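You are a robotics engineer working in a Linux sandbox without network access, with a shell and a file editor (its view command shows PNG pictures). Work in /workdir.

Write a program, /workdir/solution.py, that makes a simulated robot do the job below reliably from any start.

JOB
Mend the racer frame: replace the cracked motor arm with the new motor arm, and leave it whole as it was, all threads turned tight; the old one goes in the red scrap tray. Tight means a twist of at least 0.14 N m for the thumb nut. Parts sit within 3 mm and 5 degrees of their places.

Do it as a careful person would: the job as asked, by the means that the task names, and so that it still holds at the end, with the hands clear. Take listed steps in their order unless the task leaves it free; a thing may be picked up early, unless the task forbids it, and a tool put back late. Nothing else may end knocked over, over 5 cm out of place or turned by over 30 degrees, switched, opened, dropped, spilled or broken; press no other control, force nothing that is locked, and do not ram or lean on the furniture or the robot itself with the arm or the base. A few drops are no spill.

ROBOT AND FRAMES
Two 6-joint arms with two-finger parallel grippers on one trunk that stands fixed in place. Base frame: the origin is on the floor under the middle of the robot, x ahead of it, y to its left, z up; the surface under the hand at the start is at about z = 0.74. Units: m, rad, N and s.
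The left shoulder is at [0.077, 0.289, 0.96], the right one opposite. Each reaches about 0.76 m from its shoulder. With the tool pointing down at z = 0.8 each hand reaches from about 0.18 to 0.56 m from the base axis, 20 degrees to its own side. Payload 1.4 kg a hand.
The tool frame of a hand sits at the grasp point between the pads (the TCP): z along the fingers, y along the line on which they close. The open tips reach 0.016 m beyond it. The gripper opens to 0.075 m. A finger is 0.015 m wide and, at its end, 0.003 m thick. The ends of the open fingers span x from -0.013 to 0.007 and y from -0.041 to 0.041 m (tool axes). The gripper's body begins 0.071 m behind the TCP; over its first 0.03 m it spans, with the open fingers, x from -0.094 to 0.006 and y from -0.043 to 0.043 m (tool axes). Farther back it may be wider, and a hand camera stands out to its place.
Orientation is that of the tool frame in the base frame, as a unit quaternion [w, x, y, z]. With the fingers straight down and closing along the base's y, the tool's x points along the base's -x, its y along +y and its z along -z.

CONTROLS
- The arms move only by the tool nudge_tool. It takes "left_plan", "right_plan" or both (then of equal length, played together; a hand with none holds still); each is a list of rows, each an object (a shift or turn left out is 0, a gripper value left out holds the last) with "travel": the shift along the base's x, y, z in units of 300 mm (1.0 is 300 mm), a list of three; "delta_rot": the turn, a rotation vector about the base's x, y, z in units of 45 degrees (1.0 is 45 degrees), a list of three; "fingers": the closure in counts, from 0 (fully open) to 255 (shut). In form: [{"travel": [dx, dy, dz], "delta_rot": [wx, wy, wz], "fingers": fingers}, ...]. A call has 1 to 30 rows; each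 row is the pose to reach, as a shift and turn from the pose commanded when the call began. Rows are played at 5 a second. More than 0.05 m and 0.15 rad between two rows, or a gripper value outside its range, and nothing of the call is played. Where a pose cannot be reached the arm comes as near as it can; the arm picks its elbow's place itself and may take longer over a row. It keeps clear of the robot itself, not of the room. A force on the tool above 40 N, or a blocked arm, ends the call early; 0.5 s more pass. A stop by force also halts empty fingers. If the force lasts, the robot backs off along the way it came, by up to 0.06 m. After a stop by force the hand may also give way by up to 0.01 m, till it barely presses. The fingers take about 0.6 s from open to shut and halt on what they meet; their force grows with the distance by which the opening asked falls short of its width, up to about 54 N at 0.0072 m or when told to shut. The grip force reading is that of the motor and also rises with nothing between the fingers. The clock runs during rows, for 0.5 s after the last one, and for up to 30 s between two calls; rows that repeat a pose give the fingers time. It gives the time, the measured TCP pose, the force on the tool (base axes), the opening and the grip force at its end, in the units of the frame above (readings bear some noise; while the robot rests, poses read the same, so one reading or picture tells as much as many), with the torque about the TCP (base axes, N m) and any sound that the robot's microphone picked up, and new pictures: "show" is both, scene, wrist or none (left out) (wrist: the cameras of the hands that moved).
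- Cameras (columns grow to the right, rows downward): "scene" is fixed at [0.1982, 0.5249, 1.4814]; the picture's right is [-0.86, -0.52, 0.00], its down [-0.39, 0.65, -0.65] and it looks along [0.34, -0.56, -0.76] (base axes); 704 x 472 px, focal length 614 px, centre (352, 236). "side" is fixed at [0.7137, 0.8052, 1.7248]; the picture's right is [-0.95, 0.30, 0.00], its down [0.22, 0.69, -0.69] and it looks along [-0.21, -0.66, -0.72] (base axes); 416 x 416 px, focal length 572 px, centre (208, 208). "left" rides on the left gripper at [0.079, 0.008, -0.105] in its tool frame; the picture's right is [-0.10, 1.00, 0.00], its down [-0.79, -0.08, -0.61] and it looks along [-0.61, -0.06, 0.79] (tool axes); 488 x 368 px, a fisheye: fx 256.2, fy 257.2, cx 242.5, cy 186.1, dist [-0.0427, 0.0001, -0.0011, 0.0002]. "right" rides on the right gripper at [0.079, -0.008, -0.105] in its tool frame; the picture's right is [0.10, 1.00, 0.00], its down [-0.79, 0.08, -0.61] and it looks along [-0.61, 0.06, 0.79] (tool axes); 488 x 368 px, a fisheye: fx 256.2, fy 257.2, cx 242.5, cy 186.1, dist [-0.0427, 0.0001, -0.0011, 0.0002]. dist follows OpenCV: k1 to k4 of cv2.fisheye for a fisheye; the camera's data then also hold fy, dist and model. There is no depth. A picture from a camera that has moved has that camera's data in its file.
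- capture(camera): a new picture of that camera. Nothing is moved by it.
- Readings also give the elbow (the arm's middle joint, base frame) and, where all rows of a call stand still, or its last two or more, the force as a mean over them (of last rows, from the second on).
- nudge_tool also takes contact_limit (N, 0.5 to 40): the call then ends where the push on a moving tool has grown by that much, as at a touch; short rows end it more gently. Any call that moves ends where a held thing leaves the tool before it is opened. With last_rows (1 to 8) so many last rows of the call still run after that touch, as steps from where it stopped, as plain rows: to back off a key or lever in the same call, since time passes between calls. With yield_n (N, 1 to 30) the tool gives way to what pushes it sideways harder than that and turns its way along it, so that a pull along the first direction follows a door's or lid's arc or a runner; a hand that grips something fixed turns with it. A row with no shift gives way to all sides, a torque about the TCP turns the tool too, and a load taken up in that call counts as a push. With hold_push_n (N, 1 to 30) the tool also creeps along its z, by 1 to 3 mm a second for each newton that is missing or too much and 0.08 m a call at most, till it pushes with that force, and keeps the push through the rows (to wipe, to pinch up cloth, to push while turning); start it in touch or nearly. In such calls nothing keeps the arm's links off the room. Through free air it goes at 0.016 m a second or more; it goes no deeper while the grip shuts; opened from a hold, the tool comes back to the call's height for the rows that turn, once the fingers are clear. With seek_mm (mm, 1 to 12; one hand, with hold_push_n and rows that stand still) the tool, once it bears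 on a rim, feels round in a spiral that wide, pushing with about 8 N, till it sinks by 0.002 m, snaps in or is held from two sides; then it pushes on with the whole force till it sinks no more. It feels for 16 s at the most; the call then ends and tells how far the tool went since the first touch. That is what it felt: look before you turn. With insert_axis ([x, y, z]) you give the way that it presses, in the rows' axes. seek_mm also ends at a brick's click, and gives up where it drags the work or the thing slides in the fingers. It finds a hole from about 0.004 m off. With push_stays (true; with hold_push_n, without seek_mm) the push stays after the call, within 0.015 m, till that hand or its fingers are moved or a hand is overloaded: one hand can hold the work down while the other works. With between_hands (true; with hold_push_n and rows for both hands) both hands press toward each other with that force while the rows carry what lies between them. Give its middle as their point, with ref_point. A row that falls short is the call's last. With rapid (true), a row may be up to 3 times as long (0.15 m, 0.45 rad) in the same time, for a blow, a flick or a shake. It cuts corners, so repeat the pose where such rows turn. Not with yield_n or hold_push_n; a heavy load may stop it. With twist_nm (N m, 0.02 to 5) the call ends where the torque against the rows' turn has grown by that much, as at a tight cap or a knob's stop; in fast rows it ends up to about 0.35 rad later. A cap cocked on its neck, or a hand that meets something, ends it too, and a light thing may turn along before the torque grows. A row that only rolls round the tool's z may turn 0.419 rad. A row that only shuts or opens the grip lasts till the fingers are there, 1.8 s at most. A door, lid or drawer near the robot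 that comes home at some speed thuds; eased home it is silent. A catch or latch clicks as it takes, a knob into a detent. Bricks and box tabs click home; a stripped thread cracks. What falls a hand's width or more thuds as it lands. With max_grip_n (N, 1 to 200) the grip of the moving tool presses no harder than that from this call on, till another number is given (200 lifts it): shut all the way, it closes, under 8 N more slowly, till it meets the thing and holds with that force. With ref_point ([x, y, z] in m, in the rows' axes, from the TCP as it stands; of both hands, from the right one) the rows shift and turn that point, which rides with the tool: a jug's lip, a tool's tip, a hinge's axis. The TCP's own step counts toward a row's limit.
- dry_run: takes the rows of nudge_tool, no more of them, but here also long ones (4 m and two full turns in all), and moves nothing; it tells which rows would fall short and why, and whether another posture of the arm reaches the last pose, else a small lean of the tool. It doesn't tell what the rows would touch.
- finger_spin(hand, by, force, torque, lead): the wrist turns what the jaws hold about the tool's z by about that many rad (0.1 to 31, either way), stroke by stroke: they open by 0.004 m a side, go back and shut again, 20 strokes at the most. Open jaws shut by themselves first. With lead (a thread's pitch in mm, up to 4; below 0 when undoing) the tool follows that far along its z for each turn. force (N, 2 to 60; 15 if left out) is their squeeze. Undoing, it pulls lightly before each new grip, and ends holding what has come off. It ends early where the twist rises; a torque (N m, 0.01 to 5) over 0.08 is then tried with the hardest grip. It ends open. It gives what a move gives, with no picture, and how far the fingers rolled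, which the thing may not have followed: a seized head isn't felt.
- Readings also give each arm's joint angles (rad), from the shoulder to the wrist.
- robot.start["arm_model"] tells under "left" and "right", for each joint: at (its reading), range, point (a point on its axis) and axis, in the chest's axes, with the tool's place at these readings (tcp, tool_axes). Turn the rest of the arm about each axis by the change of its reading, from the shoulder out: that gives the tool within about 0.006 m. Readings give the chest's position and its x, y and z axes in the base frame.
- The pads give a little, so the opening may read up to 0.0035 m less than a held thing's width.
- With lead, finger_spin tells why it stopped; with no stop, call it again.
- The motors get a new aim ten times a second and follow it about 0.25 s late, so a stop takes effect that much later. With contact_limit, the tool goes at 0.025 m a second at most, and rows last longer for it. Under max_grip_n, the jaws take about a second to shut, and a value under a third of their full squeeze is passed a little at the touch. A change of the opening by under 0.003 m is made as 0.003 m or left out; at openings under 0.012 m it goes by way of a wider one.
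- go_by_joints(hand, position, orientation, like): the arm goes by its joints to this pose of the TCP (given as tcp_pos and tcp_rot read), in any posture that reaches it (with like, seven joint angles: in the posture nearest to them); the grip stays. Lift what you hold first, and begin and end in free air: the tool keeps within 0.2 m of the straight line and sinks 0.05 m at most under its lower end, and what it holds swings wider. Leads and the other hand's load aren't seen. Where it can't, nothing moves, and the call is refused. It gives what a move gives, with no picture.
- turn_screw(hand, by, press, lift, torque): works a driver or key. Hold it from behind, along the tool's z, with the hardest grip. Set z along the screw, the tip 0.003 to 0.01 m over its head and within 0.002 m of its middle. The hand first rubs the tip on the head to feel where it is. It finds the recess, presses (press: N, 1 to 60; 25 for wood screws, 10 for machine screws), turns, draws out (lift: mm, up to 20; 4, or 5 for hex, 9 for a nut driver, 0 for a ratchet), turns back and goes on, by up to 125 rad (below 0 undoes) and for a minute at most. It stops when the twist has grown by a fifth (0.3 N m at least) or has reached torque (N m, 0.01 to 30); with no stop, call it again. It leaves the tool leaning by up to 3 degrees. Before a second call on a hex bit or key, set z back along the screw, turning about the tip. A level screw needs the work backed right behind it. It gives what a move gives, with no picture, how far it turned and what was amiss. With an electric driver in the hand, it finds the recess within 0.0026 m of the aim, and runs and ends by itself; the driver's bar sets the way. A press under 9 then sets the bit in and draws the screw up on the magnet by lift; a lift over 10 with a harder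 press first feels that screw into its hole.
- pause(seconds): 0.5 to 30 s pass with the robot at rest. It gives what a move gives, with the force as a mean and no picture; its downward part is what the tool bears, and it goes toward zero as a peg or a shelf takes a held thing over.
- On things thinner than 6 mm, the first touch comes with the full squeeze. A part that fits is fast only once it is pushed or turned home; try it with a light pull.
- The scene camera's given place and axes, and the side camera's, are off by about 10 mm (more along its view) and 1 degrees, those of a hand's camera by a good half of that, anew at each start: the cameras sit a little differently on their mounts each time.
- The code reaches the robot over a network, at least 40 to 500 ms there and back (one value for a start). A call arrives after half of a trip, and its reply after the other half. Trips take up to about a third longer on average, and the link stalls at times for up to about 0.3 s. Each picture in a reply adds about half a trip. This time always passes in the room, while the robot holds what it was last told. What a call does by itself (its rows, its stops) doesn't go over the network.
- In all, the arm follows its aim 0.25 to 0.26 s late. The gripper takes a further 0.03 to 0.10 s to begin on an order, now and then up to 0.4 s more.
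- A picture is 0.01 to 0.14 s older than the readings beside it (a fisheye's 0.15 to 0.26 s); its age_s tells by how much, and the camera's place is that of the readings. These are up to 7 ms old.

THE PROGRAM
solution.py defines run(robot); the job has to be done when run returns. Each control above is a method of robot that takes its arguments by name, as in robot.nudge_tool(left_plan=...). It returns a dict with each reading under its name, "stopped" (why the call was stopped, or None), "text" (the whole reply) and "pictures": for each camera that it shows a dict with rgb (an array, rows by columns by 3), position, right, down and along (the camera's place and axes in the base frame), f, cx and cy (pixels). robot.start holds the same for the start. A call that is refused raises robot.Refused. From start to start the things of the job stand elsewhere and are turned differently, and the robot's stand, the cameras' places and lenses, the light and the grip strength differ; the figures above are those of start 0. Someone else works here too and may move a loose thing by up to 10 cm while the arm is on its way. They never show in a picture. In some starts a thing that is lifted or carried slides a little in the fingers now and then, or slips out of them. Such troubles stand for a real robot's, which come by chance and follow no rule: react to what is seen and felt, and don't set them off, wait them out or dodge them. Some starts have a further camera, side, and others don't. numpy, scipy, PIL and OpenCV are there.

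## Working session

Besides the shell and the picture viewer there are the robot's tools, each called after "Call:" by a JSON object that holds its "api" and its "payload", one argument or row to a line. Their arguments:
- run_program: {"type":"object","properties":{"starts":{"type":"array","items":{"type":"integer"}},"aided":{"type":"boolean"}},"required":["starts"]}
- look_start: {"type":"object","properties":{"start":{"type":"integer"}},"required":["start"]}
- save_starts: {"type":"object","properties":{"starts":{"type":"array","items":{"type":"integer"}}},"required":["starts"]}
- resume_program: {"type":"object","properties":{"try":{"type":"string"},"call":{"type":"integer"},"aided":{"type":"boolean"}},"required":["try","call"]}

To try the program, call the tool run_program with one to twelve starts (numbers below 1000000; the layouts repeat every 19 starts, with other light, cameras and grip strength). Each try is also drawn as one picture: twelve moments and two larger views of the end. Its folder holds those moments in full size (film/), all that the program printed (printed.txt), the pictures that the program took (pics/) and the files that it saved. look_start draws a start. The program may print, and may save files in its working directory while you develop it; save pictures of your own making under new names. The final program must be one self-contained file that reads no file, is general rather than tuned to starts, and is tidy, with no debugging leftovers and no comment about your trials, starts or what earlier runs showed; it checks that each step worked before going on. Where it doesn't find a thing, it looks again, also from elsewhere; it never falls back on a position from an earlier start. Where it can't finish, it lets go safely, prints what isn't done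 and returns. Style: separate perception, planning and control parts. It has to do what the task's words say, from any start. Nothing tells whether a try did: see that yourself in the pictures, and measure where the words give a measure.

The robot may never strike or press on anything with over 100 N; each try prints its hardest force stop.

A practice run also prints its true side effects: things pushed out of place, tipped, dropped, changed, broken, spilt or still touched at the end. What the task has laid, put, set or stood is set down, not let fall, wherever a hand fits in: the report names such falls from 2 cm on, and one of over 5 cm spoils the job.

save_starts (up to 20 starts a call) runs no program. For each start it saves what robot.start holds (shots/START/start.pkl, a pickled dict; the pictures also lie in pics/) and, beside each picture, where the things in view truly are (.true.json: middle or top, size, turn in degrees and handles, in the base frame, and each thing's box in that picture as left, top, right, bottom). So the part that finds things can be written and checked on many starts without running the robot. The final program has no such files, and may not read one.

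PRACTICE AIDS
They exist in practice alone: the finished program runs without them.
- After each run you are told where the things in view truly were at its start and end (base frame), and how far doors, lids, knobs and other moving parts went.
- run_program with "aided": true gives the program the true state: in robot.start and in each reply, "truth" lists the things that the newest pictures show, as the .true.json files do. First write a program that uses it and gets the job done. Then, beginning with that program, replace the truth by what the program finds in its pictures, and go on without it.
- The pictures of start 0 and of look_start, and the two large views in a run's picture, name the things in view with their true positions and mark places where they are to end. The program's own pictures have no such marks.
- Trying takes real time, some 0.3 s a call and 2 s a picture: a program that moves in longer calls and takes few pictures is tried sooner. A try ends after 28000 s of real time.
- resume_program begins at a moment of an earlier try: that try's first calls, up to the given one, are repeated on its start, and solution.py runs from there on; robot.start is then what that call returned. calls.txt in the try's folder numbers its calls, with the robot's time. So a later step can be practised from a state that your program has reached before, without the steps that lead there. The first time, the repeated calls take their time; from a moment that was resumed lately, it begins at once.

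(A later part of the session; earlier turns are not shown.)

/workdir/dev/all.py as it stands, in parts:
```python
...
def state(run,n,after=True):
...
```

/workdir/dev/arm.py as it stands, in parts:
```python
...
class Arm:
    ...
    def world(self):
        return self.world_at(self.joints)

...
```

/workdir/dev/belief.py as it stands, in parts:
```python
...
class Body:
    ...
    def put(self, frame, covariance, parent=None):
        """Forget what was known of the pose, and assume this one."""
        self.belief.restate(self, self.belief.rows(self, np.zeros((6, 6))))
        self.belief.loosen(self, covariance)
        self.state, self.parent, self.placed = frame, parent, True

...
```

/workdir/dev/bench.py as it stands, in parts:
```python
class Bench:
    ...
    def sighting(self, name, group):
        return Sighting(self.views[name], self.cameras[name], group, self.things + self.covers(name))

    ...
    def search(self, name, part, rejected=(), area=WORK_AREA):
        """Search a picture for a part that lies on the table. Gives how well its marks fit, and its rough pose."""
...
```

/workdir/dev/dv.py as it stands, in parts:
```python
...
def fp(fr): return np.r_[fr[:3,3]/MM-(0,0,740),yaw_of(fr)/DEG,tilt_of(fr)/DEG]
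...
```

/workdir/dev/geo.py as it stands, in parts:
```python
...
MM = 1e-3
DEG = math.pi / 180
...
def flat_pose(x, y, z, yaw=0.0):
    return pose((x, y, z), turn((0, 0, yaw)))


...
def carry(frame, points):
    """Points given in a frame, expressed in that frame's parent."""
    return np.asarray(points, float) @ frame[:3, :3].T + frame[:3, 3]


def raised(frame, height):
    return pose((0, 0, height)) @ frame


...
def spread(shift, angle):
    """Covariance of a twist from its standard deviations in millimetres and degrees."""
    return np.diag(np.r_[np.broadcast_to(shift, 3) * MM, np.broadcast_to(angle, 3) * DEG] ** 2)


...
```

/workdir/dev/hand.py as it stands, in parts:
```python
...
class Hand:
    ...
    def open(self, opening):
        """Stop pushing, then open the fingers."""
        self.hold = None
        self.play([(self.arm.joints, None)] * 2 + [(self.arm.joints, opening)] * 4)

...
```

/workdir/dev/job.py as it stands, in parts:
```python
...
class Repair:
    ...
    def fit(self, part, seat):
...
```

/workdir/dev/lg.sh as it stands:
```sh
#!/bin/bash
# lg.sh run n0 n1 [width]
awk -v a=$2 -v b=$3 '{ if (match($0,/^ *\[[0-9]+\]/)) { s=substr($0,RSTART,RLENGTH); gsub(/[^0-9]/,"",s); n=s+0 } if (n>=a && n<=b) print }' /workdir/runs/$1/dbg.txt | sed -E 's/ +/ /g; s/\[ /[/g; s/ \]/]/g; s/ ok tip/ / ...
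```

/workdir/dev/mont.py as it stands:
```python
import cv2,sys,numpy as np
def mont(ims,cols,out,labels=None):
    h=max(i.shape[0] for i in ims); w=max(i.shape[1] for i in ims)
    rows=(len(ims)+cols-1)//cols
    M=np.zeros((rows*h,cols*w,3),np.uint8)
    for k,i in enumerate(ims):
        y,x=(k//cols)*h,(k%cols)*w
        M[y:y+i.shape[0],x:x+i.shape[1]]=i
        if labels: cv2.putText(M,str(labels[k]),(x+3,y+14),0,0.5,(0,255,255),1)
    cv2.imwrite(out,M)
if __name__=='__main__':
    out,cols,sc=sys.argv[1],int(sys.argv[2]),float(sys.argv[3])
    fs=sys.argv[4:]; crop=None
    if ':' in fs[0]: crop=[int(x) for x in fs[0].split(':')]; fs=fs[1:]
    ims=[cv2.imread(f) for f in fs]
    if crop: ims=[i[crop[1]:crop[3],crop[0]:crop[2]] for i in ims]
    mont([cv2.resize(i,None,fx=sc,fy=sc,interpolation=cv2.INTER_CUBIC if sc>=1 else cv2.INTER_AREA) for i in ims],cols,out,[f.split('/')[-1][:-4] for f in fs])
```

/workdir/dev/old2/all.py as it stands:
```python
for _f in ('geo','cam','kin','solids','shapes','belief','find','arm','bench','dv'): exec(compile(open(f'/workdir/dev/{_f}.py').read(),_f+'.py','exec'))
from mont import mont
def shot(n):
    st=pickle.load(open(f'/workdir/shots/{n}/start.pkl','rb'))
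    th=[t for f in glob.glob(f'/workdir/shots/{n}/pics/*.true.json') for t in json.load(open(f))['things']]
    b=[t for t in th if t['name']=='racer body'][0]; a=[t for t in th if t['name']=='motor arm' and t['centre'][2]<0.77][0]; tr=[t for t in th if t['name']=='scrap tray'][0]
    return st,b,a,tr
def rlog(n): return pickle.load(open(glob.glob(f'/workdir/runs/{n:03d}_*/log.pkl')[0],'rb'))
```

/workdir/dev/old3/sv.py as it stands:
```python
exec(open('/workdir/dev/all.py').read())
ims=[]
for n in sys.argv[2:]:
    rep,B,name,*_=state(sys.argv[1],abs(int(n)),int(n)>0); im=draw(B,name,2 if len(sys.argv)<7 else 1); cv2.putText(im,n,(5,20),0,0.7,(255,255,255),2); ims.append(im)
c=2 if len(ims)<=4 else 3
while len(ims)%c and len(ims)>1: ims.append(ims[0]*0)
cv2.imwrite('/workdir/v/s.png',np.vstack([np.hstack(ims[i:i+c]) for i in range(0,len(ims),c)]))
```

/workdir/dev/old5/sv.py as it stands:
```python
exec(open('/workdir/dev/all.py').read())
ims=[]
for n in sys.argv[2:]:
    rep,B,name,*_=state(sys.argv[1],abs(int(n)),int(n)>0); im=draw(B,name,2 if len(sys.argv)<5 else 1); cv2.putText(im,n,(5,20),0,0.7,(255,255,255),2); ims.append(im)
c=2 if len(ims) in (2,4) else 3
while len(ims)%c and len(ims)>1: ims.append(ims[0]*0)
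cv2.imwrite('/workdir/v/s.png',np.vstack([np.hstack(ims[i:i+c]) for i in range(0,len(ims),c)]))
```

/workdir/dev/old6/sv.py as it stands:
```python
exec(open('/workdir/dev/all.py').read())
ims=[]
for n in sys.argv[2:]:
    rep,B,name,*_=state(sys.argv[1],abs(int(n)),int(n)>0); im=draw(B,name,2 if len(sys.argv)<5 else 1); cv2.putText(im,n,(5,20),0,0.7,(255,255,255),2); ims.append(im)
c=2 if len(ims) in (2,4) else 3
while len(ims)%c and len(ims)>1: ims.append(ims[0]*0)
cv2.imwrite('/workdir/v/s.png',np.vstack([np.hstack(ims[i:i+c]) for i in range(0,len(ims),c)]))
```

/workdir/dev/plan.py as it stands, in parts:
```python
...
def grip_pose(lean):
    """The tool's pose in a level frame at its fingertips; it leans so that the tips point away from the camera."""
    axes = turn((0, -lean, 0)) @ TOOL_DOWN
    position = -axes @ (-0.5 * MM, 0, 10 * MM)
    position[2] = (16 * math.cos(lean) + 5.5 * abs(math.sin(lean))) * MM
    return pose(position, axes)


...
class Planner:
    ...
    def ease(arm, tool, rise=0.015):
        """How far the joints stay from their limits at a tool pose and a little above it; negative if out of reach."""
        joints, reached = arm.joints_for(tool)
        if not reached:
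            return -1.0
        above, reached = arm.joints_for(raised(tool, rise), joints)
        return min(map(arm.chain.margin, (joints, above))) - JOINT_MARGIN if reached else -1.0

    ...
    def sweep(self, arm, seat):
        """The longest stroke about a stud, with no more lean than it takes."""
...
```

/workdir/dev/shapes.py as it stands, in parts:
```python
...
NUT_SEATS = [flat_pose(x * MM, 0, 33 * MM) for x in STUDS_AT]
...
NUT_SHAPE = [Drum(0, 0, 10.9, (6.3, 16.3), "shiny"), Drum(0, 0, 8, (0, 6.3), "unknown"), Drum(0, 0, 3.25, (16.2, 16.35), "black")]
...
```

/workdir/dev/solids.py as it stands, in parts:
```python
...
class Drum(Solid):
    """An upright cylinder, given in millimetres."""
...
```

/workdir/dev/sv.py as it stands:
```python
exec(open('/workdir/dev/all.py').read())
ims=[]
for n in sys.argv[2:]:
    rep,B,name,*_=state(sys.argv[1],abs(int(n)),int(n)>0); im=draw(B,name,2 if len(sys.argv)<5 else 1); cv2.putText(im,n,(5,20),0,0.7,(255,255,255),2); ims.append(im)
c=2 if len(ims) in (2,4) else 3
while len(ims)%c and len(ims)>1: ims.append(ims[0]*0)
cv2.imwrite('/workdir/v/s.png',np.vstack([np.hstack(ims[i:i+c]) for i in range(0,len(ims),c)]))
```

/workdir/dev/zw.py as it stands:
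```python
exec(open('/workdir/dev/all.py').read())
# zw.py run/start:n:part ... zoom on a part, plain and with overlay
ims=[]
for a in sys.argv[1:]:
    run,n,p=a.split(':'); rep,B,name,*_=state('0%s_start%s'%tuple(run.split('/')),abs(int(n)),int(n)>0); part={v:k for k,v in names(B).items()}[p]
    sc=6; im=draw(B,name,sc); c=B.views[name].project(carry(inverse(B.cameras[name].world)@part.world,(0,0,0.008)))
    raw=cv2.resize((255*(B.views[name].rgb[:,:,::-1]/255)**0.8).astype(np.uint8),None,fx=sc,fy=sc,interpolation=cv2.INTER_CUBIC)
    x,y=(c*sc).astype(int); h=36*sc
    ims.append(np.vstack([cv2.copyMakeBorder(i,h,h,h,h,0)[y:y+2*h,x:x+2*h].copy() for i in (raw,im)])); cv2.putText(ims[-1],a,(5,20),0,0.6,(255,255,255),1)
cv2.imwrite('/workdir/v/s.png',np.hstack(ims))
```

View /workdir/v/s.png

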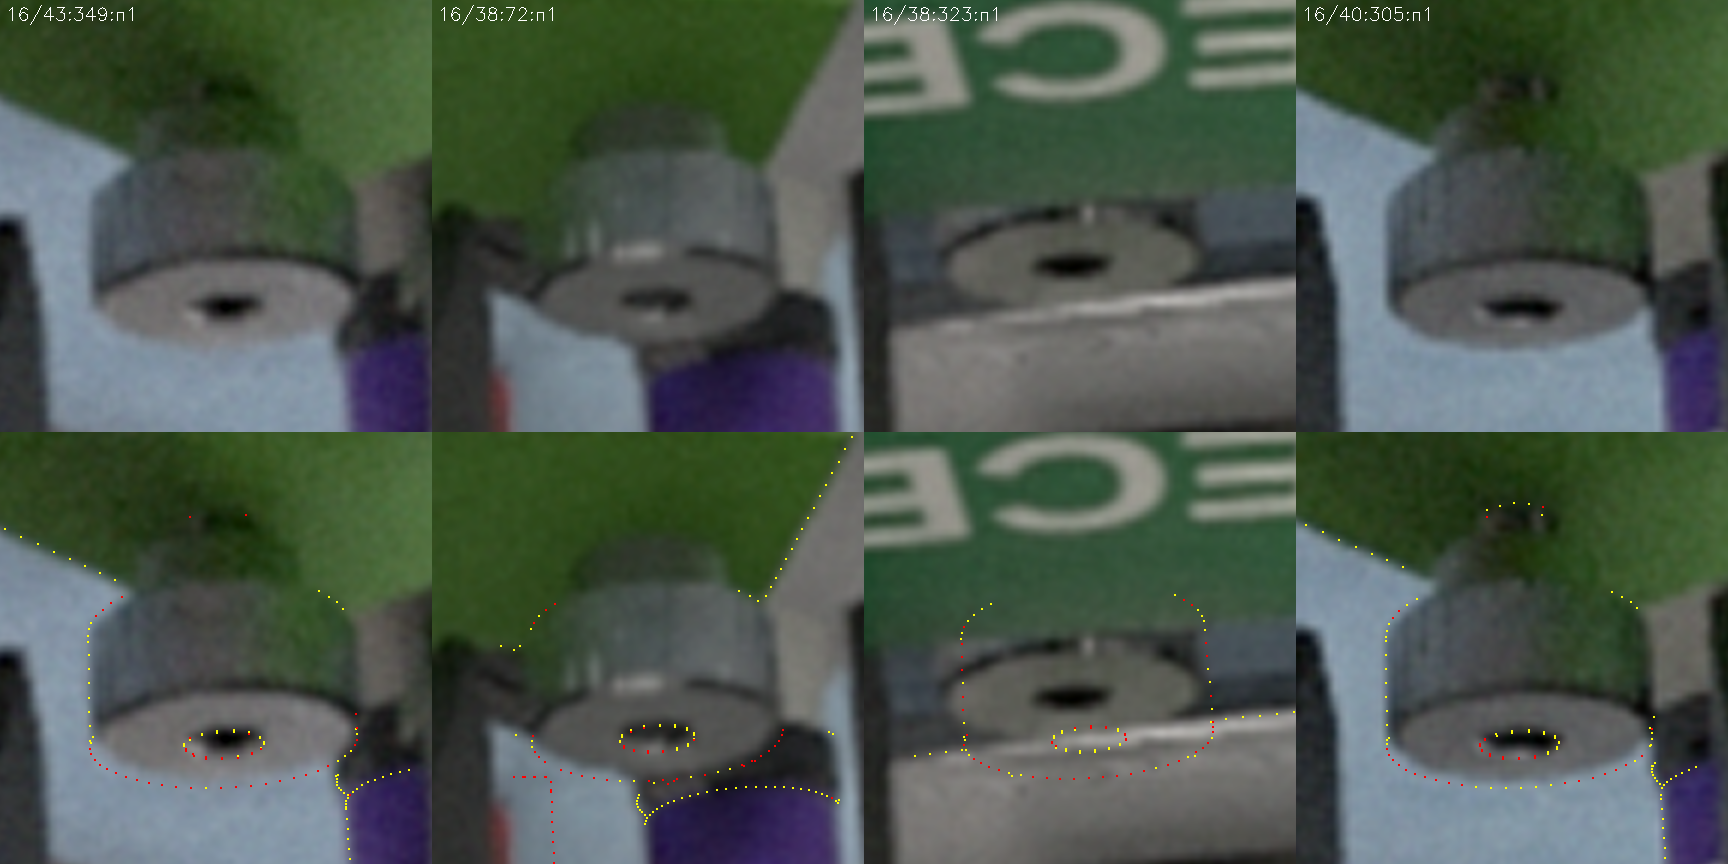

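```bash
cd /workdir/dev; cat > t54.py <<'E'
exec(open('/workdir/dev/all.py').read())
for s in (38,40,43,45,46,48,51,54,56):
    d=f'/workdir/runs/016_start{s}'; n=[int(re.search(r'\d+',l).group()) for l in open(d+'/dbg.txt') if 'STEP 2' in l][0] if (re:=__import__('re')) else 0
    n=max(int(f[-8:-4]) for f in glob.glob(d+'/snaps/*') if int(f[-8:-4])<=n+8)
    rep,B,name,*_=state(f'016_start{s}',n); P=rep.handler.planner; arm=B.arms['left']; seat=B.body.world@NUT_SEATS[1]
    headings = np.arange(-90, 91, 5) * DEG; out='%d %s '%(s,fp(seat)[:2].round())
    for lean in np.arange(10, 36, 5) * DEG:
        tools = [flat_pose(*carry(seat, (0, 0, 7 * MM)), heading) @ grip_pose(lean) for heading in headings]
        ok=np.array([P.ease(arm, tool, 0.006) > 0 for tool in tools]); h=headings[ok]/DEG
        out+=' | %s'%('%4d..%3d'%(h[0],h[-1]) if len(h) else '    -    ')
    print(out, arm.joint_errors*1000)
E
python3 t54.py; python3 -c "
import pickle;s=pickle.load(open('/workdir/shots/0/start.pkl','rb'));print(s['arm_model']['left'])"
```

```text
38 [581.  42.]  |     -     |     -     |     -     |  -29..-20 |  -65.. 10 |  -75.. 25 [ 20.8   5.9 -11.2   3.2  25.4 -45.3]
40 [581. 148.]  |     -     |     -     |  -65.. 35 |  -80.. 45 |  -85.. 50 |  -85.. 55 [ -3.2  18.2 -40.6  36.2 -10.3 -52. ]
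43 [581. 149.]  |     -     |     -     |  -65.. 35 |  -80.. 45 |  -85.. 50 |  -85.. 55 [  8.7  17.  -28.1  27.7  36.2   3.9]
45 [593.  47.]  |     -     |     -     |     -     |     -     |  -50..  0 |  -65.. 14 [  3.9 -13.6  17.1 -47.2  11.8  -2.6]
46 [588.  45.]  |     -     |     -     |     -     |     -     |  -55..  5 |  -70.. 20 [ 10.7  -5.5   2.9 -22.1  18.7  18.2]
48 [548.  46.]  |     -     |     -     |  -70.. 14 |  -85.. 29 |  -90.. 35 |  -90.. 40 [ 22.5  53.3 -96.2   5.5  67.9 -22. ]
51 [592. 100.]  |     -     |     -     |     -     |  -50.. 10 |  -65.. 25 |  -75.. 35 [  0.9  -5.6   3.3 -34.2  21.7  23.9]
54 [523.  45.]  |     -     |  -80.. 20 |  -90.. 40 |  -90.. 45 |  -90.. 45 |  -90.. 50 [ -6.9  16.3 -27.1  71.3   2.1   6.3]
56 [539.  45.]  |     -     |     -     |  -75.. 14 |  -90.. 29 |  -90.. 35 |  -90.. 40 [ -2.1  -6.2   2.3 -19.6   2.6  47.2]
{'at': [0.57264, 0.3255, 0.0, 1.49243, 1.31196, 1.56207, 0.56828], 'range': [[-2.58309, 3.01942], [-1.53589, 2.05949], [0.0, 0.0], [0.03491, 3.05433], [-1.53589, 1.53589], [0.03491, 3.10669], [-2.05949, 2.05949]], 'point': [[0.06, 0.3, -0.0409], [0.0768, 0.2891, 0.0], [0.0768, 0.2891, 0.0], [0.1478, 0.2434, 0.2501], [0.3598, 0.1067, 0.2483], [0.3937, 0.0848, 0.1748], [0.3607, 0.1058, 0.1391]], 'axis': [[0.0, 0.0, -1.0], [0.5419, 0.8404, 0.0], [0.0, 0.0, 0.0], [0.5419, 0.8404, 0.0], [0.5419, 0.8404, 0.0], [0.8404, -0.5419, 0.0117], [-0.0051, 0.0136, 0.9999]], 'slides': [False, False, False, False, False, False, False], 'tcp': [0.3173, 0.1042, 0.0078], 'tool_axes': [[-1.0, 0.0043, -0.0052], [0.0044, 0.9999, -0.0136], [0.0051, -0.0136, -0.9999]]}
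```

```bash
cd /workdir/dev; cat t48.py; grep -h " h " ../runs/016_start43/dbg.txt | sed -E 's/ +/ /g' | cut -c1-200 | sed -n '5p;12p;60p'; python3 zw.py 16/43:14:n0 16/39:14:n0 16/47:14:n0 16/56:14:n0 || ls ../runs/016_start43/snaps | head -20
```

```text
exec(open('/workdir/dev/all.py').read())
import re
cases=[]
for run in ('015_start3','015_start7','015_start20','015_start23'):
    step=None; cnt=0; skip=False
    for l in open('/workdir/runs/%s/dbg.txt'%run):
        if 'STEP' in l:
            k=int(l.split()[3]); skip=k==step or k>2; step=k; cnt=0
        if 'draw_out' in l or 'take_hold' in l: skip=True
        m=re.search(r'turns (\S+)',l)
        if m: cnt=float(m.group(1))
        m=re.search(r'^\[(\d+)\] ok  tip \[\s*\S+\s+\S+\s+(\S+).* h (\S+)',l)
        if m and not skip and float(m.group(2))<50 and cnt<4.6: cases.append((run,int(m.group(1)),step,cnt))
print(len(cases))
V={'now':NUT_SHAPE,
 'top16':[Drum(0,0,10.9,(6,16),"shiny"),Drum(0,0,8,(0,6),"unknown"),Drum(0,0,3.25,(15.9,16.05),"black")],
 'cham':[Drum(0,0,11,(6,15),"shiny"),Drum(0,0,10.3,(15,16),"shiny"),Drum(0,0,8,(0,6),"unknown"),Drum(0,0,3.25,(15.9,16.05),"black")],
 'rim15.5':[Drum(0,0,10.9,(6,15.5),"shiny"),Drum(0,0,8,(0,6),"unknown"),Drum(0,0,3.25,(15.9,16.05),"black")]}
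res={}
for run,n,step,cnt in cases[::2]:
    for v,shape in V.items():
      for rs in (0,8):
        rep,B,name,t,_,_=state(run,n); t.shape=shape; t.range_slack=rs*MM
        t.put(raised(NUT_SEATS[step-1],max(cnt-0.2,0)*MM),spread((0.2,0.2,2),0),B.body)
        S=B.sighting(name,B.racer); S.fit(np.zeros(len(B.belief.doubt)),(2.5,1.5,1.5))
        res.setdefault((v,rs),{}).setdefault((run[9:],step,round(rep.drivers[step-1].sweep.lean/DEG)),[]).append(t.state[2,3]/MM-33-max(cnt-0.2,0))
print(list(res['now',0]))
for k,d in res.items(): print(k,' '.join('%5.2f±%.2f'%(np.mean(x),np.std(x)) for x in d.values()))
[7] ok tip [478.4 146.6 38. -90.4] w32.8 F[-1.2 0.9 0.5] racer 586/729 (crk 31/43 n0 57/73 n1 68/80 plate 105/132) h 0.47 | thumb true [478 149 41] y79 t0 err [-0. -2.6 0.5]
[19] ok tip [477.5 145.5 38.8 -89.9] w32.8 F[ 0.6 -0.1 0.4] racer 628/751 (crk 39/48 n0 72/78 n1 79/89 plate 110/137) h 2.89 | thumb true [478 149 44] y-156 t0 err [-0.1 -2.9 -0.1]
[257] ok tip [473.3 149.1 42.6 89.8] w33.0 F[-2.5 0.2 -0.1] racer 637/762 (n0 73/85 plate 107/151 new 56/62) h 3.42 | thumb true [478 151 44] y149 t0 err [-4.5 -2. 0.4]
0002.pkl
0003.pkl
0004.pkl
0006.pkl
0007.pkl
0009.pkl
0011.pkl
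0013.pkl
0014.pkl
0015.pkl
0017.pkl
0019.pkl
0021.pkl
0022.pkl
0023.pkl
0024.pkl
0026.pkl
0027.pkl
0029.pkl
0031.pklTraceback (most recent call last):
  File "/workdir/dev/zw.py", line 5, in <module>
    run,n,p=a.split(':'); rep,B,name,*_=state('0%s_start%s'%tuple(run.split('/')),abs(int(n)),int(n)>0); part={v:k for k,v in names(B).items()}[p]
                                        ~~~~~^^^^^^^^^^^^^^^^^^^^^^^^^^^^^^^^^^^^^^^^^^^^^^^^^^^^^^^^^^
  File "<string>", line 18, in state
FileNotFoundError: [Errno 2] No such file or directory: '/workdir/runs/016_start56/snaps/0014.pkl'
```

```bash
cd /workdir/dev; python3 zw.py 16/43:19:n0 16/39:14:n0 16/47:14:n0 16/56:15:n0
```

```text
(no output)
```

View /workdir/v/s.png

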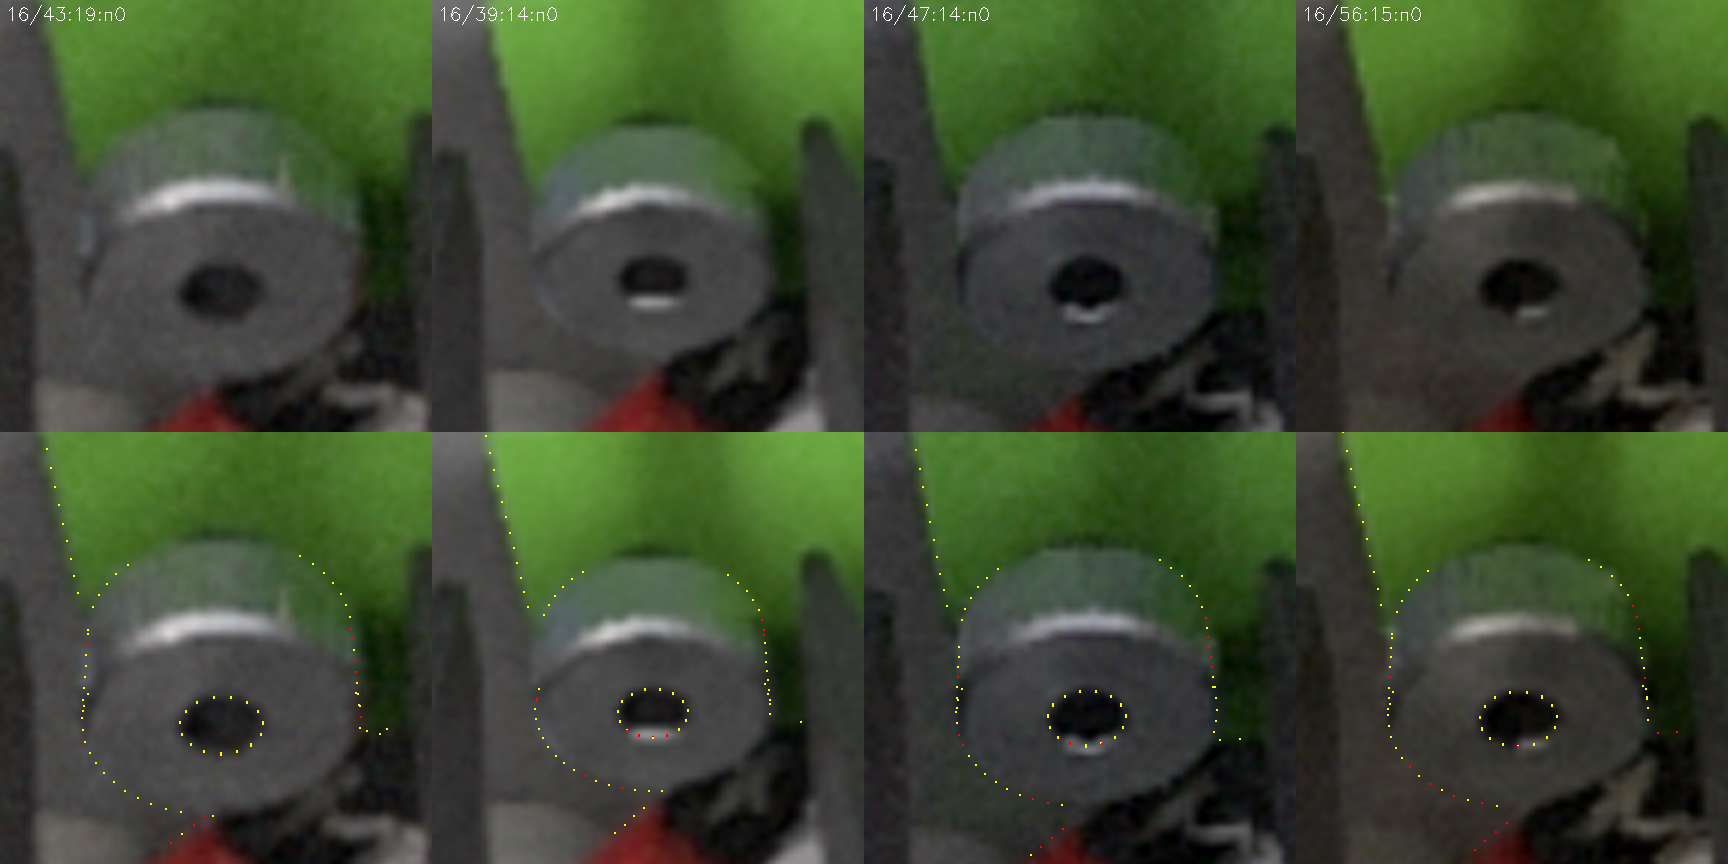

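```bash
cd /workdir/dev; cat > t55.py <<'E'
exec(open('/workdir/dev/all.py').read())
import re
cases=[]
for run in ['016_start%d'%s for s in (38,39,40,43,45,46,47,48,51,54,56)]:
    step=None; cnt=0; skip=False
    for l in open('/workdir/runs/%s/dbg.txt'%run):
        if 'STEP' in l:
            k=int(l.split()[3]); skip=k==step or k>2; step=k; cnt=0
        if 'draw_out' in l or 'take_hold' in l: skip=True
        m=re.search(r'turns (\S+)',l)
        if m: cnt=float(m.group(1))
        m=re.search(r'^\[(\d+)\] \S+\s+tip \[\s*\S+\s+\S+\s+(\S+).* h (\S+)',l)
        if m and not skip and float(m.group(2))<50 and cnt<4.6: cases.append((run,int(m.group(1)),step,cnt))
cases=cases[::4]+[('016_start43',n,2,h) for n,h in ((320,5.3),(341,3.9),(349,2.7),(365,1.7))]
print(len(cases))
def nut(r1,z0,z1,r2,z2,rh,rc=8): return [Drum(0,0,r1,(z0,z1),"shiny"),Drum(0,0,r2,(z1,z2),"shiny"),Drum(0,0,rc,(0,z0),"unknown"),Drum(0,0,rh,(z2-0.1,z2+0.05),"black")]
V={'now':NUT_SHAPE,'a':nut(10.9,6.3,15.4,10.3,16,3.25),'b':nut(10.9,6.3,15.4,10.3,16,2.9),'c':nut(10.9,6.5,15.2,10.3,15.8,2.9),
 'd':[Drum(0,0,10.8,(6.3,15.8),"shiny"),Drum(0,0,8,(0,6.3),"unknown"),Drum(0,0,2.9,(15.7,15.85),"black")]}
res={}
for run,n,step,cnt in cases:
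    for v,shape in V.items():
        rep,B,name,t,_,_=state(run,n); t.shape=shape
        t.put(raised(NUT_SEATS[step-1],max(cnt-0.2,0)*MM),spread((0.2,0.2,2),0),B.body)
        S=B.sighting(name,B.racer); S.fit(np.zeros(len(B.belief.doubt)),(2.5,1.5,1.5)); k=S.group.index(t)
        res.setdefault(v,{}).setdefault(round(rep.drivers[step-1].sweep.lean/DEG)>25,[]).append((t.state[2,3]/MM-33-max(cnt-0.2,0),S.agreeing[k]/S.expected[k],S.expected[k]))
for k,d in res.items(): print(k,' | '.join('%s h %5.2f±%.2f share %s exp %d'%(l,np.mean(np.array(x)[:,0]),np.std(np.array(x)[:,0]),np.percentile(np.array(x)[:,1]*100,[0,10,50]),np.mean(np.array(x)[:,2])) for l,x in d.items()))
E
time python3 t55.py
```

```text
112
now False h  0.26±0.21 share [67.9 74.3 81. ] exp 76 | True h  0.10±0.16 share [43.2 65.3 83.6] exp 79
a False h  0.50±0.20 share [69.  75.6 84.4] exp 85 | True h  0.27±0.14 share [69.  83.2 89.6] exp 83
b False h  0.36±0.25 share [72.6 77.8 86.4] exp 83 | True h  0.19±0.16 share [77.1 84.  88.7] exp 81
c False h  0.41±0.22 share [70.  77.7 85.6] exp 83 | True h  0.25±0.14 share [75.9 82.4 89.7] exp 80
d False h  0.36±0.20 share [66.7 79.  86.3] exp 73 | True h  0.31±0.13 share [76.9 84.1 88.5] exp 76
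real	1m58.799s
user	3m47.430s
sys	0m1.535s
```

```bash
cd /workdir/dev; for s in 40 45 56; do echo == $s; grep -n "SETBACK" ../runs/016_start$s/dbg.txt; done; cat t35.py
```

```text
== 40
412:[280] SETBACK the thumb nut was not where it was expected
426:[289] SETBACK the fingers did not get around the thumb nut
== 45
303:[208] SETBACK the fingers did not get around the cracked motor arm
763:[554] SETBACK the fingers did not get around the thumb nut
== 56
450:[312] SETBACK the fingers did not get around the thumb nut
exec(open('/workdir/dev/all.py').read())
def raw(run):
    f=open(glob.glob(f'/workdir/runs/{run}*')[0]+'/raw.pkl','rb'); out=[]
    while True:
        try: out.append(pickle.load(f))
        except EOFError: return out
if __name__=='__main__':
  prev={}
  for n,side,a,q,r in raw(sys.argv[1]):
    if int(sys.argv[2])<=n<=int(sys.argv[3]):
        I=lambda v:' '.join('%4d'%x for x in (v*1000).round())
        s='%3d %s q %s |lead %s'%(n,side[0],I(q),I(a-q))
        if side in prev: s+=' |da %s |dq %s'%(I(a-prev[side][0]),I(q-prev[side][1]))
        print(s,np.array(r[side+'_force']))
    prev[side]=a,q
```

```bash
cd /workdir/dev; ./lg.sh 016_start40 281 289 130; python3 t35.py 016_start40 281 289;  ./lg.sh 016_start45 198 208 130; python3 t35.py 016_start45 198 208; ./lg.sh 016_start45 545 554 130; python3 t35.py 016_start45 545 554; ./lg.sh 016_start56 303 312 130; python3 t35.py 016_start56 303 312
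```

```text
[281]  [587.4 155.4 82.4 55.2] w39.3 F[-0.6 0.6 -0.3] racer 645/757 (n0 55/68 n1 70/85 plate 83/107) h 5.49 | thumb true [582 150 
[282]  [584.7 155.9 65.5 54.9] w39.3 F[-2.3 1.5 0.5] racer 655/764 (n0 73/82 n1 56/77 plate 99/125 new 0/1) h 5.49 | thumb true [5
[283]  [585.1 155.5 40.3 55.] w39.3 F[-0.1 -0.4 0.6] racer 592/695 (n0 64/83 n1 69/79 plate 102/137 new 1/3) h 5.48 | thumb true [
[284]  [584.9 155.3 42.4 54.8] w39.3 F[2.5 -1.6 0.] racer 596/707 (n0 71/85 n1 61/78 plate 101/136 new 3/4) h 5.47 | thumb true [5
[285]  [584.6 154.9 42.2 54.8] w39.3 F[4.2 -1.6 -0.6] racer 602/703 (n0 72/86 n1 71/76 plate 101/136 new 3/4) h 5.46 | thumb true 
[286]  [583.4 154.7 41.7 54.6] w39.3 F[1.9 -2.1 0.4] racer 592/698 (n0 76/85 n1 60/75 plate 100/138 new 3/5) h 5.47 | thumb true [
[287]  [582.9 154.8 45.2 54.7] w39.3 F[0.4 1. -0.2] racer 612/718 (n0 74/82 n1 47/74 plate 107/140 new 3/4) h 5.47 | thumb true [5
[288]  [585.9 153.5 51.6 55.6] w39.3 F[-3. 2.6 -0.1] racer 629/724 (n0 78/82 n1 57/78 plate 102/133 new 3/3) h 5.47 | thumb true [
[289]  [586.8 153.3 51.7 55.3] w39.3 F[0. -0.2 0.4] racer 603/700 (n0 63/69 n1 51/78 plate 103/131 new 3/3) h 5.46 | thumb true [5
[289] SETBACK the fingers did not get around the thumb nut
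[289] ==== STEP 8 screwing a thumb nut on
[289] -- rest
 sweep [35. -85. 55.]
[289] -- close_in
281 l q  398 1126  691 1143 2169 1361 |lead    6   14    2    4   14   13 |da  118  148 -209  281  596 1313 |dq  106  110 -204  268  570 1292 [-0.6  0.6 -0.3]
282 l q  404 1136  740 1100 2183 1372 |lead    5    3    9  -12   11    4 |da    4   -1   56  -59   11    1 |dq    6   10   49  -43   14   10 [-2.3  1.5  0.5]
283 l q  404 1155  799 1018 2182 1372 |lead    4    1   -2    0    8    2 |da    0   17   48  -69   -3   -1 |dq    0   19   60  -81    0    1 [-0.1 -0.4  0.6]
284 l q  406 1154  794 1026 2186 1372 |lead    5   -9   -2    5   10    5 |da    3  -11   -5   13    6    3 |dq    2   -1   -5    8    4    0 [ 2.5 -1.6  0. ]
285 l q  407 1154  796 1026 2187 1372 |lead    7  -15    3    7   12    8 |da    2   -6    7    2    3    3 |dq    1    0    2    0    0   -1 [ 4.2 -1.6 -0.6]
286 l q  408 1152  798 1028 2188 1374 |lead    7  -20    4    6   13    9 |da    1   -7    3    1    3    3 |dq    2   -1    2    2    2    2 [ 1.9 -2.1  0.4]
287 l q  408 1140  810 1025 2189 1374 |lead    5  -14   -8    8   14   10 |da   -1   -6    0   -2    1    1 |dq    0  -12   12   -3    1    0 [ 0.4  1.  -0.2]
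288 l q  409 1140  789 1038 2194 1381 |lead    3    9    2   -3   10    4 |da   -1   23  -10    2    1    1 |dq    1    0  -21   13    5    7 [-3.   2.6 -0.1]
289 l q  406 1141  789 1033 2192 1372 |lead    1   14   10   -8   -1    2 |da   -6    6    7   -9  -13  -11 |dq   -3    1    0   -5   -2   -9 [ 0.  -0.2  0.4]
[198] -- close_in
[199]  [502.3 -15.5 78.3 45.7] w34.1 F[-3.1 -2.3 -0.2] racer 930/1016 (crk 86/93) | crack true [482 0 40] y-133 t0 err [6.7 -5.7 0
[200]  [488.8 -5. 35.6 45.7] w34.1 F[1.5 0.3 0.8] racer 606/627 (crk 81/89) | crack true [482 0 40] y-133 t0 err [6.2 -6. 0.5]
[201]  [493.5 -1. 36. 45.7] w34.1 F[0.2 0.1 -0.6] racer 688/720 (crk 84/91) | crack true [482 0 40] y-133 t0 err [5.8 -6.3 0.5]
[202]  [491.6 -2.3 27. 45.6] w34.1 F[0.4 0.1 0.9] racer 563/584 (crk 80/86) | crack true [482 0 40] y-133 t0 err [5.6 -6.6 0.5]
[203]  [491.6 -2.2 26.7 45.5] w34.1 F[-2.1 -1. 1.2] racer 555/583 (crk 81/86) | crack true [482 0 40] y-133 t0 err [5.5 -6.8 0.5]
[204]  [493.3 -1.4 24.8 45.4] w34.1 F[-1.8 -0.9 0.5] racer 557/580 (crk 76/86) | crack true [482 0 40] y-133 t0 err [5.4 -6.8 0.5]
[205]  [493.2 -1.4 24.9 45.4] w34.1 F[0.9 0.2 0.4] racer 562/581 (crk 75/86) | crack true [482 0 40] y-133 t0 err [5.4 -6.8 0.5]
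[206]  [491.2 -2.7 23. 45.3] w34.1 F[0.8 0.7 -0.1] racer 484/499 (crk 75/84) | crack true [482 0 40] y-133 t0 err [5.3 -6.9 0.5]
[207]  [489.2 -4. 22.3 45.2] w34.1 F[3.3 2.4 -0.7] racer 447/465 (crk 75/83) | crack true [482 0 40] y-133 t0 err [5.3 -6.9 0.5]
[208]  [489. -4.1 22. 45.1] w34.1 F[0. -0.9 -0.3] racer 449/461 (crk 76/83) | crack true [482 0 40] y-133 t0 err [5.2 -6.9 0.5]
[208] SETBACK the fingers did not get around the cracked motor arm
[208] ==== STEP 4 putting the cracked arm in the scrap tray
 hold ('right', 180, 20)
[208] -- rest
[208] -- close_in
198 l q -317 -180 2227  979 1522 -314 |lead   -8  -11  -11   15  -13  -11 |da -646 -456 -163  985 -214 -610 |dq -639 -459 -151  970 -201 -598 [ 0.3  0.4 -0.7]
199 r q  601  939 1023  827 1501 -194 |lead    0   17   -7   -8   -4    5 |da  925 1179 -1243 -104  -11  131 |dq  917 1154 -1228 -111  -16  118 [-3.1 -2.3 -0.2]
200 r q  641  936 1203  622 1534 -157 |lead    3  -11   19  -25    6    6 |da   43  -31  206 -222   43   39 |dq   40   -4  180 -205   33   38 [1.5 0.3 0.8]
201 r q  643  935 1206  593 1538 -154 |lead    4  -17   -7   -6    6    8 |da    2   -8  -22  -10    4    4 |dq    2   -1    3  -29    4    3 [ 0.2  0.1 -0.6]
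202 r q  640  944 1229  564 1536 -155 |lead    2   14  -11    4    2    5 |da   -4   41   19  -19   -5   -4 |dq   -3   10   23  -28   -2   -1 [0.4 0.1 0.9]
203 r q  640  946 1227  565 1536 -152 |lead    2   22  -21   11    4    6 |da    0   10  -12    8    2    4 |dq    0    2   -2    1    0    3 [-2.1 -1.   1.2]
204 r q  641  960 1206  576 1538 -152 |lead    1   17  -12    9    4    9 |da    0    9  -12    9    2    3 |dq    1   14  -21   11    2    0 [-1.8 -0.9  0.5]
205 r q  641  960 1204  578 1538 -152 |lead    0   -7   11    8    3   11 |da    0  -24   21    1   -1    2 |dq    0    0   -2    2    0    0 [0.9 0.2 0.4]
206 r q  641  960 1211  578 1537 -150 |lead    0  -10   10    9    2   11 |da    0   -4    6    1   -1    2 |dq    0    0    7    0    0    2 [ 0.8  0.7 -0.1]
207 r q  640  959 1216  585 1538 -148 |lead    1  -13    3    3    1   10 |da    0   -4   -2    1   -1    1 |dq   -1   -1    5    6    0    2 [ 3.3  2.4 -0.7]
208 r q  640  958 1215  584 1537 -148 |lead    0  -15   -3   -7    1    7 |da   -1   -3   -8  -11    0   -3 |dq    0   -1   -2   -1    0    1 [ 0.  -0.9 -0.3]
[545]  [596.1 36.3 63.4 -52.2] w39.5 F[1.2 0.9 -0.3] racer 634/796 (n0 54/63 n1 67/75 plate 84/132 new 83/87) h 0.07 | thumb true 
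[545] ==== STEP 9 checking the first thumb nut again
[545] -- rest
 sweep [10. -90. 80.]
[545] -- close_in
[546]  [482.3 48.8 75.3 80.2] w39.5 F[-0.7 0.6 -1.1] racer 912/1073 (n0 77/84 n1 74/88 plate 88/166 new 72/76) h -0.39 | thumb tru
[547]  [485.6 47.4 63.1 80.2] w39.5 F[-0.2 -0.7 -0.4] racer 908/1046 (n0 76/85 n1 83/89 plate 92/158 new 76/80) h -0.39 | thumb tr
[548]  [484.3 47.9 35.4 80.] w39.5 F[-2. 1.8 0.2] racer 742/883 (n0 65/82 n1 83/88 plate 84/153 new 77/82) h -0.38 | thumb true [4
[549]  [484.3 47.8 35.4 80.] w39.5 F[-0.9 -0.5 -0.2] racer 733/864 (n0 63/83 n1 83/89 plate 90/153 new 78/80) h -0.38 | thumb true
[550]  [484. 48.7 34.7 80.] w39.6 F[2.4 -1. 0.6] racer 714/824 (n0 59/82 n1 86/90 plate 91/136 new 80/81) h -0.37 | thumb true [47
[551]  [483.9 48.6 34.7 80.] w39.6 F[1.1 -1.2 0.] racer 711/812 (n0 63/82 n1 81/90 plate 88/124 new 79/81) h -0.37 | thumb true [4
[552]  [483.7 48.6 34.7 80.] w39.6 F[2.6 -1.9 -0.9] racer 712/809 (n0 66/89 n1 83/90 plate 85/114 new 79/81) h -0.37 | thumb true 
[553]  [481.9 49.3 35.4 80.] w39.5 F[3.6 -0.8 -1.2] racer 722/840 (n0 71/91 n1 81/89 plate 85/134 new 80/82) h -0.37 | thumb true 
[554]  [484.4 47.1 41.7 80.] w39.5 F[-1.2 0.7 0.4] racer 770/870 (n0 68/88 n1 86/91 plate 76/111 new 79/81) h -0.37 | thumb true [
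[554] SETBACK the fingers did not get around the thumb nut
[554] ==== STEP 9 checking the first thumb nut again
[554] -- rest
 sweep [10. -90. 80.]
[554] -- close_in
545 l q  389 1096  880  658 1281 -424 |lead    0  -24   12    0    0    0 |da    0  -34  -60   85    0    4 |dq    0  -12  -59   83    0    0 [ 1.2  0.9 -0.3]
546 l q  497 1051  826 1393 1716 1914 |lead    5  -20   10   -2   10    7 |da  112  -40  -56  734  445 2345 |dq  107  -44  -54  736  436 2338 [-0.7  0.6 -1.1]
547 l q  499 1046  885 1316 1728 1915 |lead    3    4   16  -10    9    0 |da    1   18   66  -85   11   -7 |dq    2   -6   60  -77   12    0 [-0.2 -0.7 -0.4]
548 l q  500 1081  927 1252 1728 1915 |lead    2   -4   13  -10    7    1 |da   -1   28   38  -65   -3    1 |dq    1   36   42  -64   -1    0 [-2.   1.8  0.2]
549 l q  499 1081  926 1252 1728 1915 |lead    4  -12   23  -12   12    3 |da    2   -9    9   -2    5    2 |dq    0    0   -1    0    0    0 [-0.9 -0.5 -0.2]
550 l q  502 1079  934 1250 1736 1917 |lead    4  -19   26  -13    7    3 |da    2   -9   11   -3    4    1 |dq    2   -2    7   -2    9    2 [ 2.4 -1.   0.6]
551 l q  501 1079  932 1250 1733 1916 |lead    4  -27   33  -14   -2    2 |da    0   -8    6   -1  -13   -1 |dq   -1    0   -1    1   -4    0 [ 1.1 -1.2  0. ]
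552 l q  501 1077  934 1251 1733 1916 |lead    5  -35   38  -17   -5    1 |da    1   -9    7   -2   -2   -1 |dq    0   -2    2    1    1    0 [ 2.6 -1.9 -0.9]
553 l q  501 1059  959 1237 1731 1917 |lead    4  -24   15   -5   -6   -3 |da   -1   -8    1   -2   -3   -4 |dq    0  -19   24  -14   -2    0 [ 3.6 -0.8 -1.2]
554 l q  501 1064  936 1253 1729 1916 |lead    4    3    6   -5   -7   -2 |da    0   31  -32   17   -3    0 |dq    0    5  -23   16   -2   -1 [-1.2  0.7  0.4]
[303]  [434.7 208.1 25.5 0.3] w39.6 F[-0.9 0.2 0.9] racer 274/417 (n0 54/67 plate 75/93 new 5/6) n1 73/91 | thumb true [432 199 8]
[304]  [434.5 208.2 25.7 0.4] w39.6 F[0.4 0.2 -0.9] racer 278/415 (n0 56/66 plate 76/91 new 5/6) n1 76/91 | thumb true [432 199 8]
[305]  [437.3 204.7 27.3 0.1] w39.6 F[-0.3 1. -0.6] racer 264/425 (n0 57/68 plate 57/90 new 6/7) n1 71/90 | thumb true [432 199 8]
[306]  [432.8 206.3 6. 0.2] w39.6 F[-3.2 1.1 3.7] racer 181/306 (n0 45/51 plate 27/41 new 5/6) n1 83/91 | thumb true [432 199 8] y
[307]  [432.6 206.5 6.1 0.2] w39.6 F[-3.2 1.1 5.2] racer 169/304 (n0 47/51 plate 22/41 new 4/6) n1 76/91 | thumb true [432 199 8] 
[308]  [432.7 206.5 6. -0.1] w39.6 F[-5.2 0.4 6.5] racer 173/302 (n0 47/51 plate 28/43 new 5/6) n1 78/91 | thumb true [432 199 8] 
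[309]  [432.5 206.6 6.2 -0.] w39.6 F[-4.9 1. 6.] racer 175/300 (n0 47/51 plate 27/42 new 5/6) n1 74/91 | thumb true [432 199 8] y-
[310]  [432.5 206.7 6.2 -0.] w39.6 F[-4.4 0.3 7.3] racer 182/304 (n0 46/51 plate 28/39 new 5/6) n1 75/91 | thumb true [432 199 8] 
[311]  [432.5 206.6 6.2 -0.] w39.6 F[-4.9 0.5 8.3] racer 186/290 (n0 45/50 plate 32/44 new 5/6) n1 74/91 | thumb true [432 199 8] 
[312]  [432.5 206.8 6.3 -0.2] w39.5 F[-5.4 1.2 8.] racer 172/303 (n0 45/51 plate 25/45 new 5/6) n1 80/91 | thumb true [432 199 8] 
[312] SETBACK the fingers did not get around the thumb nut
[312] ==== STEP 8 screwing a thumb nut on
[312] -- rest
 sweep [25. -90. 30.]
[312] -- start_on_thread
 hold ('left', 40, 25)
[312] -- rest
[312] -- close_in
303 l q  287  525 2065  162 1693  220 |lead    3   14    0  -19    5    2 |da   22  189   36 -200   17   29 |dq   10  159   47 -194    2   14 [-0.9  0.2  0.9]
304 l q  289  524 2065  162 1695  222 |lead    6   -4  -11    4    3   -1 |da    5  -19  -11   23    0   -1 |dq    2   -1    0    0    2    2 [ 0.4  0.2 -0.9]
305 l q  294  524 2057  163 1692  220 |lead    4   -3  -14    6   -1   -1 |da    4    1  -11    3   -6   -3 |dq    5    1   -8    0   -3   -2 [-0.3  1.  -0.6]
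306 l q  295  579 2075   99 1693  222 |lead   -1   19   -6  -22    1   -3 |da   -5   77   26  -92    3    1 |dq    1   55   18  -63    1    2 [-3.2  1.1  3.7]
307 l q  295  580 2072  103 1693  222 |lead   -1   22   -6  -38    3   -6 |da    0    4   -4  -12    2   -3 |dq    0    0   -3    4    0    0 [-3.2  1.1  5.2]
308 l q  295  581 2072  103 1695  219 |lead   -1   24   -7  -51    3   -6 |da    0    3   -1  -14    1   -3 |dq    0    1   -1    0    2   -3 [-5.2  0.4  6.5]
309 l q  294  581 2072  103 1695  220 |lead   -2   27   -8  -51    2   -6 |da   -1    3   -1    0    0    1 |dq   -1    0    0    0    1    1 [-4.9  1.   6. ]
310 l q  293  581 2072  103 1696  220 |lead   -2   30  -10  -52    1   -8 |da   -1    3   -1    0    0   -1 |dq   -1    0    0    0    1    0 [-4.4  0.3  7.3]
311 l q  293  581 2071  103 1696  220 |lead   -3   33  -10  -53    1   -9 |da   -1    3   -1    0   -1   -1 |dq    0    1   -1    0    0    0 [-4.9  0.5  8.3]
312 l q  292  583 2068  108 1696  216 |lead   -3   35   -8  -58    1   -7 |da   -1    3   -1    0    0   -1 |dq   -1    2   -3    5    0   -4 [-5.4  1.2  8. ]
```

```bash
cd /workdir/dev; ./lg.sh 016_start56 300 320 230 | head -30; python3 sv.py 016_start56 305 309; ls ../runs/016_start56/film | head -30
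```

```text
[301]  [429.5 50.4 59.4 14.8] w39.6 F[-0.1 0.2 -0.6] racer 644/803 (n0 78/86 plate 59/86 new 104/130) h -0.54 | thumb true [428 51 41] y-143 t0 err [2.9 -2.4 -0.5]
[301] ==== STEP 8 screwing a thumb nut on
[301] -- rest
 sweep [25. -90. 30.]
[301] -- start_on_thread
 hold ('left', 40, 25)
[301] -- rest
[301] -- close_in
[302]  [434.3 209.2 85.2 -0.2] w39.6 F[1.2 -1.3 0.7] racer 606/789 (n0 81/87 plate 127/157 new 33/33) n1 75/96 | thumb true [432 199 8] y-3 t0 err [4.8 4.7 0.]
[303]  [434.7 208.1 25.5 0.3] w39.6 F[-0.9 0.2 0.9] racer 274/417 (n0 54/67 plate 75/93 new 5/6) n1 73/91 | thumb true [432 199 8] y-3 t0 err [4.2 5.9 0.]
[304]  [434.5 208.2 25.7 0.4] w39.6 F[0.4 0.2 -0.9] racer 278/415 (n0 56/66 plate 76/91 new 5/6) n1 76/91 | thumb true [432 199 8] y-3 t0 err [4.2 6. 0.]
[305]  [437.3 204.7 27.3 0.1] w39.6 F[-0.3 1. -0.6] racer 264/425 (n0 57/68 plate 57/90 new 6/7) n1 71/90 | thumb true [432 199 8] y-3 t0 err [3.9 6. 0.]
[306]  [432.8 206.3 6. 0.2] w39.6 F[-3.2 1.1 3.7] racer 181/306 (n0 45/51 plate 27/41 new 5/6) n1 83/91 | thumb true [432 199 8] y-3 t0 err [3.1 6.7 0.]
[307]  [432.6 206.5 6.1 0.2] w39.6 F[-3.2 1.1 5.2] racer 169/304 (n0 47/51 plate 22/41 new 4/6) n1 76/91 | thumb true [432 199 8] y-3 t0 err [2.9 6.8 0.]
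[308]  [432.7 206.5 6. -0.1] w39.6 F[-5.2 0.4 6.5] racer 173/302 (n0 47/51 plate 28/43 new 5/6) n1 78/91 | thumb true [432 199 8] y-3 t0 err [3. 6.9 0.]
[309]  [432.5 206.6 6.2 -0.] w39.6 F[-4.9 1. 6.] racer 175/300 (n0 47/51 plate 27/42 new 5/6) n1 74/91 | thumb true [432 199 8] y-3 t0 err [3. 6.9 0.]
[310]  [432.5 206.7 6.2 -0.] w39.6 F[-4.4 0.3 7.3] racer 182/304 (n0 46/51 plate 28/39 new 5/6) n1 75/91 | thumb true [432 199 8] y-3 t0 err [3. 7. 0.]
[311]  [432.5 206.6 6.2 -0.] w39.6 F[-4.9 0.5 8.3] racer 186/290 (n0 45/50 plate 32/44 new 5/6) n1 74/91 | thumb true [432 199 8] y-3 t0 err [3. 7. 0.]
[312]  [432.5 206.8 6.3 -0.2] w39.5 F[-5.4 1.2 8.] racer 172/303 (n0 45/51 plate 25/45 new 5/6) n1 80/91 | thumb true [432 199 8] y-3 t0 err [3.1 7. 0.]
[312] SETBACK the fingers did not get around the thumb nut
[312] ==== STEP 8 screwing a thumb nut on
[312] -- rest
 sweep [25. -90. 30.]
[312] -- start_on_thread
 hold ('left', 40, 25)
[312] -- rest
[312] -- close_in
[313]  [439.6 201.9 78.9 0.1] w39.6 F[0.2 -0.6 0.6] racer 666/766 (n0 81/88 plate 124/156 new 29/29) n1 76/96 | thumb true [432 199 8] y-3 t0 err [4. 4.4 0.]
[314]  [433.6 205. 24.9 0.2] w39.6 F[0.1 -1.2 0.2] racer 293/384 (n0 58/66 plate 64/85 new 8/10) n1 81/91 | thumb true [432 199 8] y-3 t0 err [3.5 5.1 0.]
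[315]  [434.8 204.8 25. 0.2] w39.6 F[-0.6 0.3 -0.8] racer 313/391 (n0 59/65 plate 75/93 new 8/10) n1 84/90 | thumb true [432 199 8] y-3 t0 err [3.4 5.3 0.]
00_0s.png
01_42s.png
02_84s.png
03_125s.png
04_198s.png
05_289s.png
06_446s.png
07_617s.png
08_807s.png
09_948s.png
10_1111s.png
11_1283s.png
```

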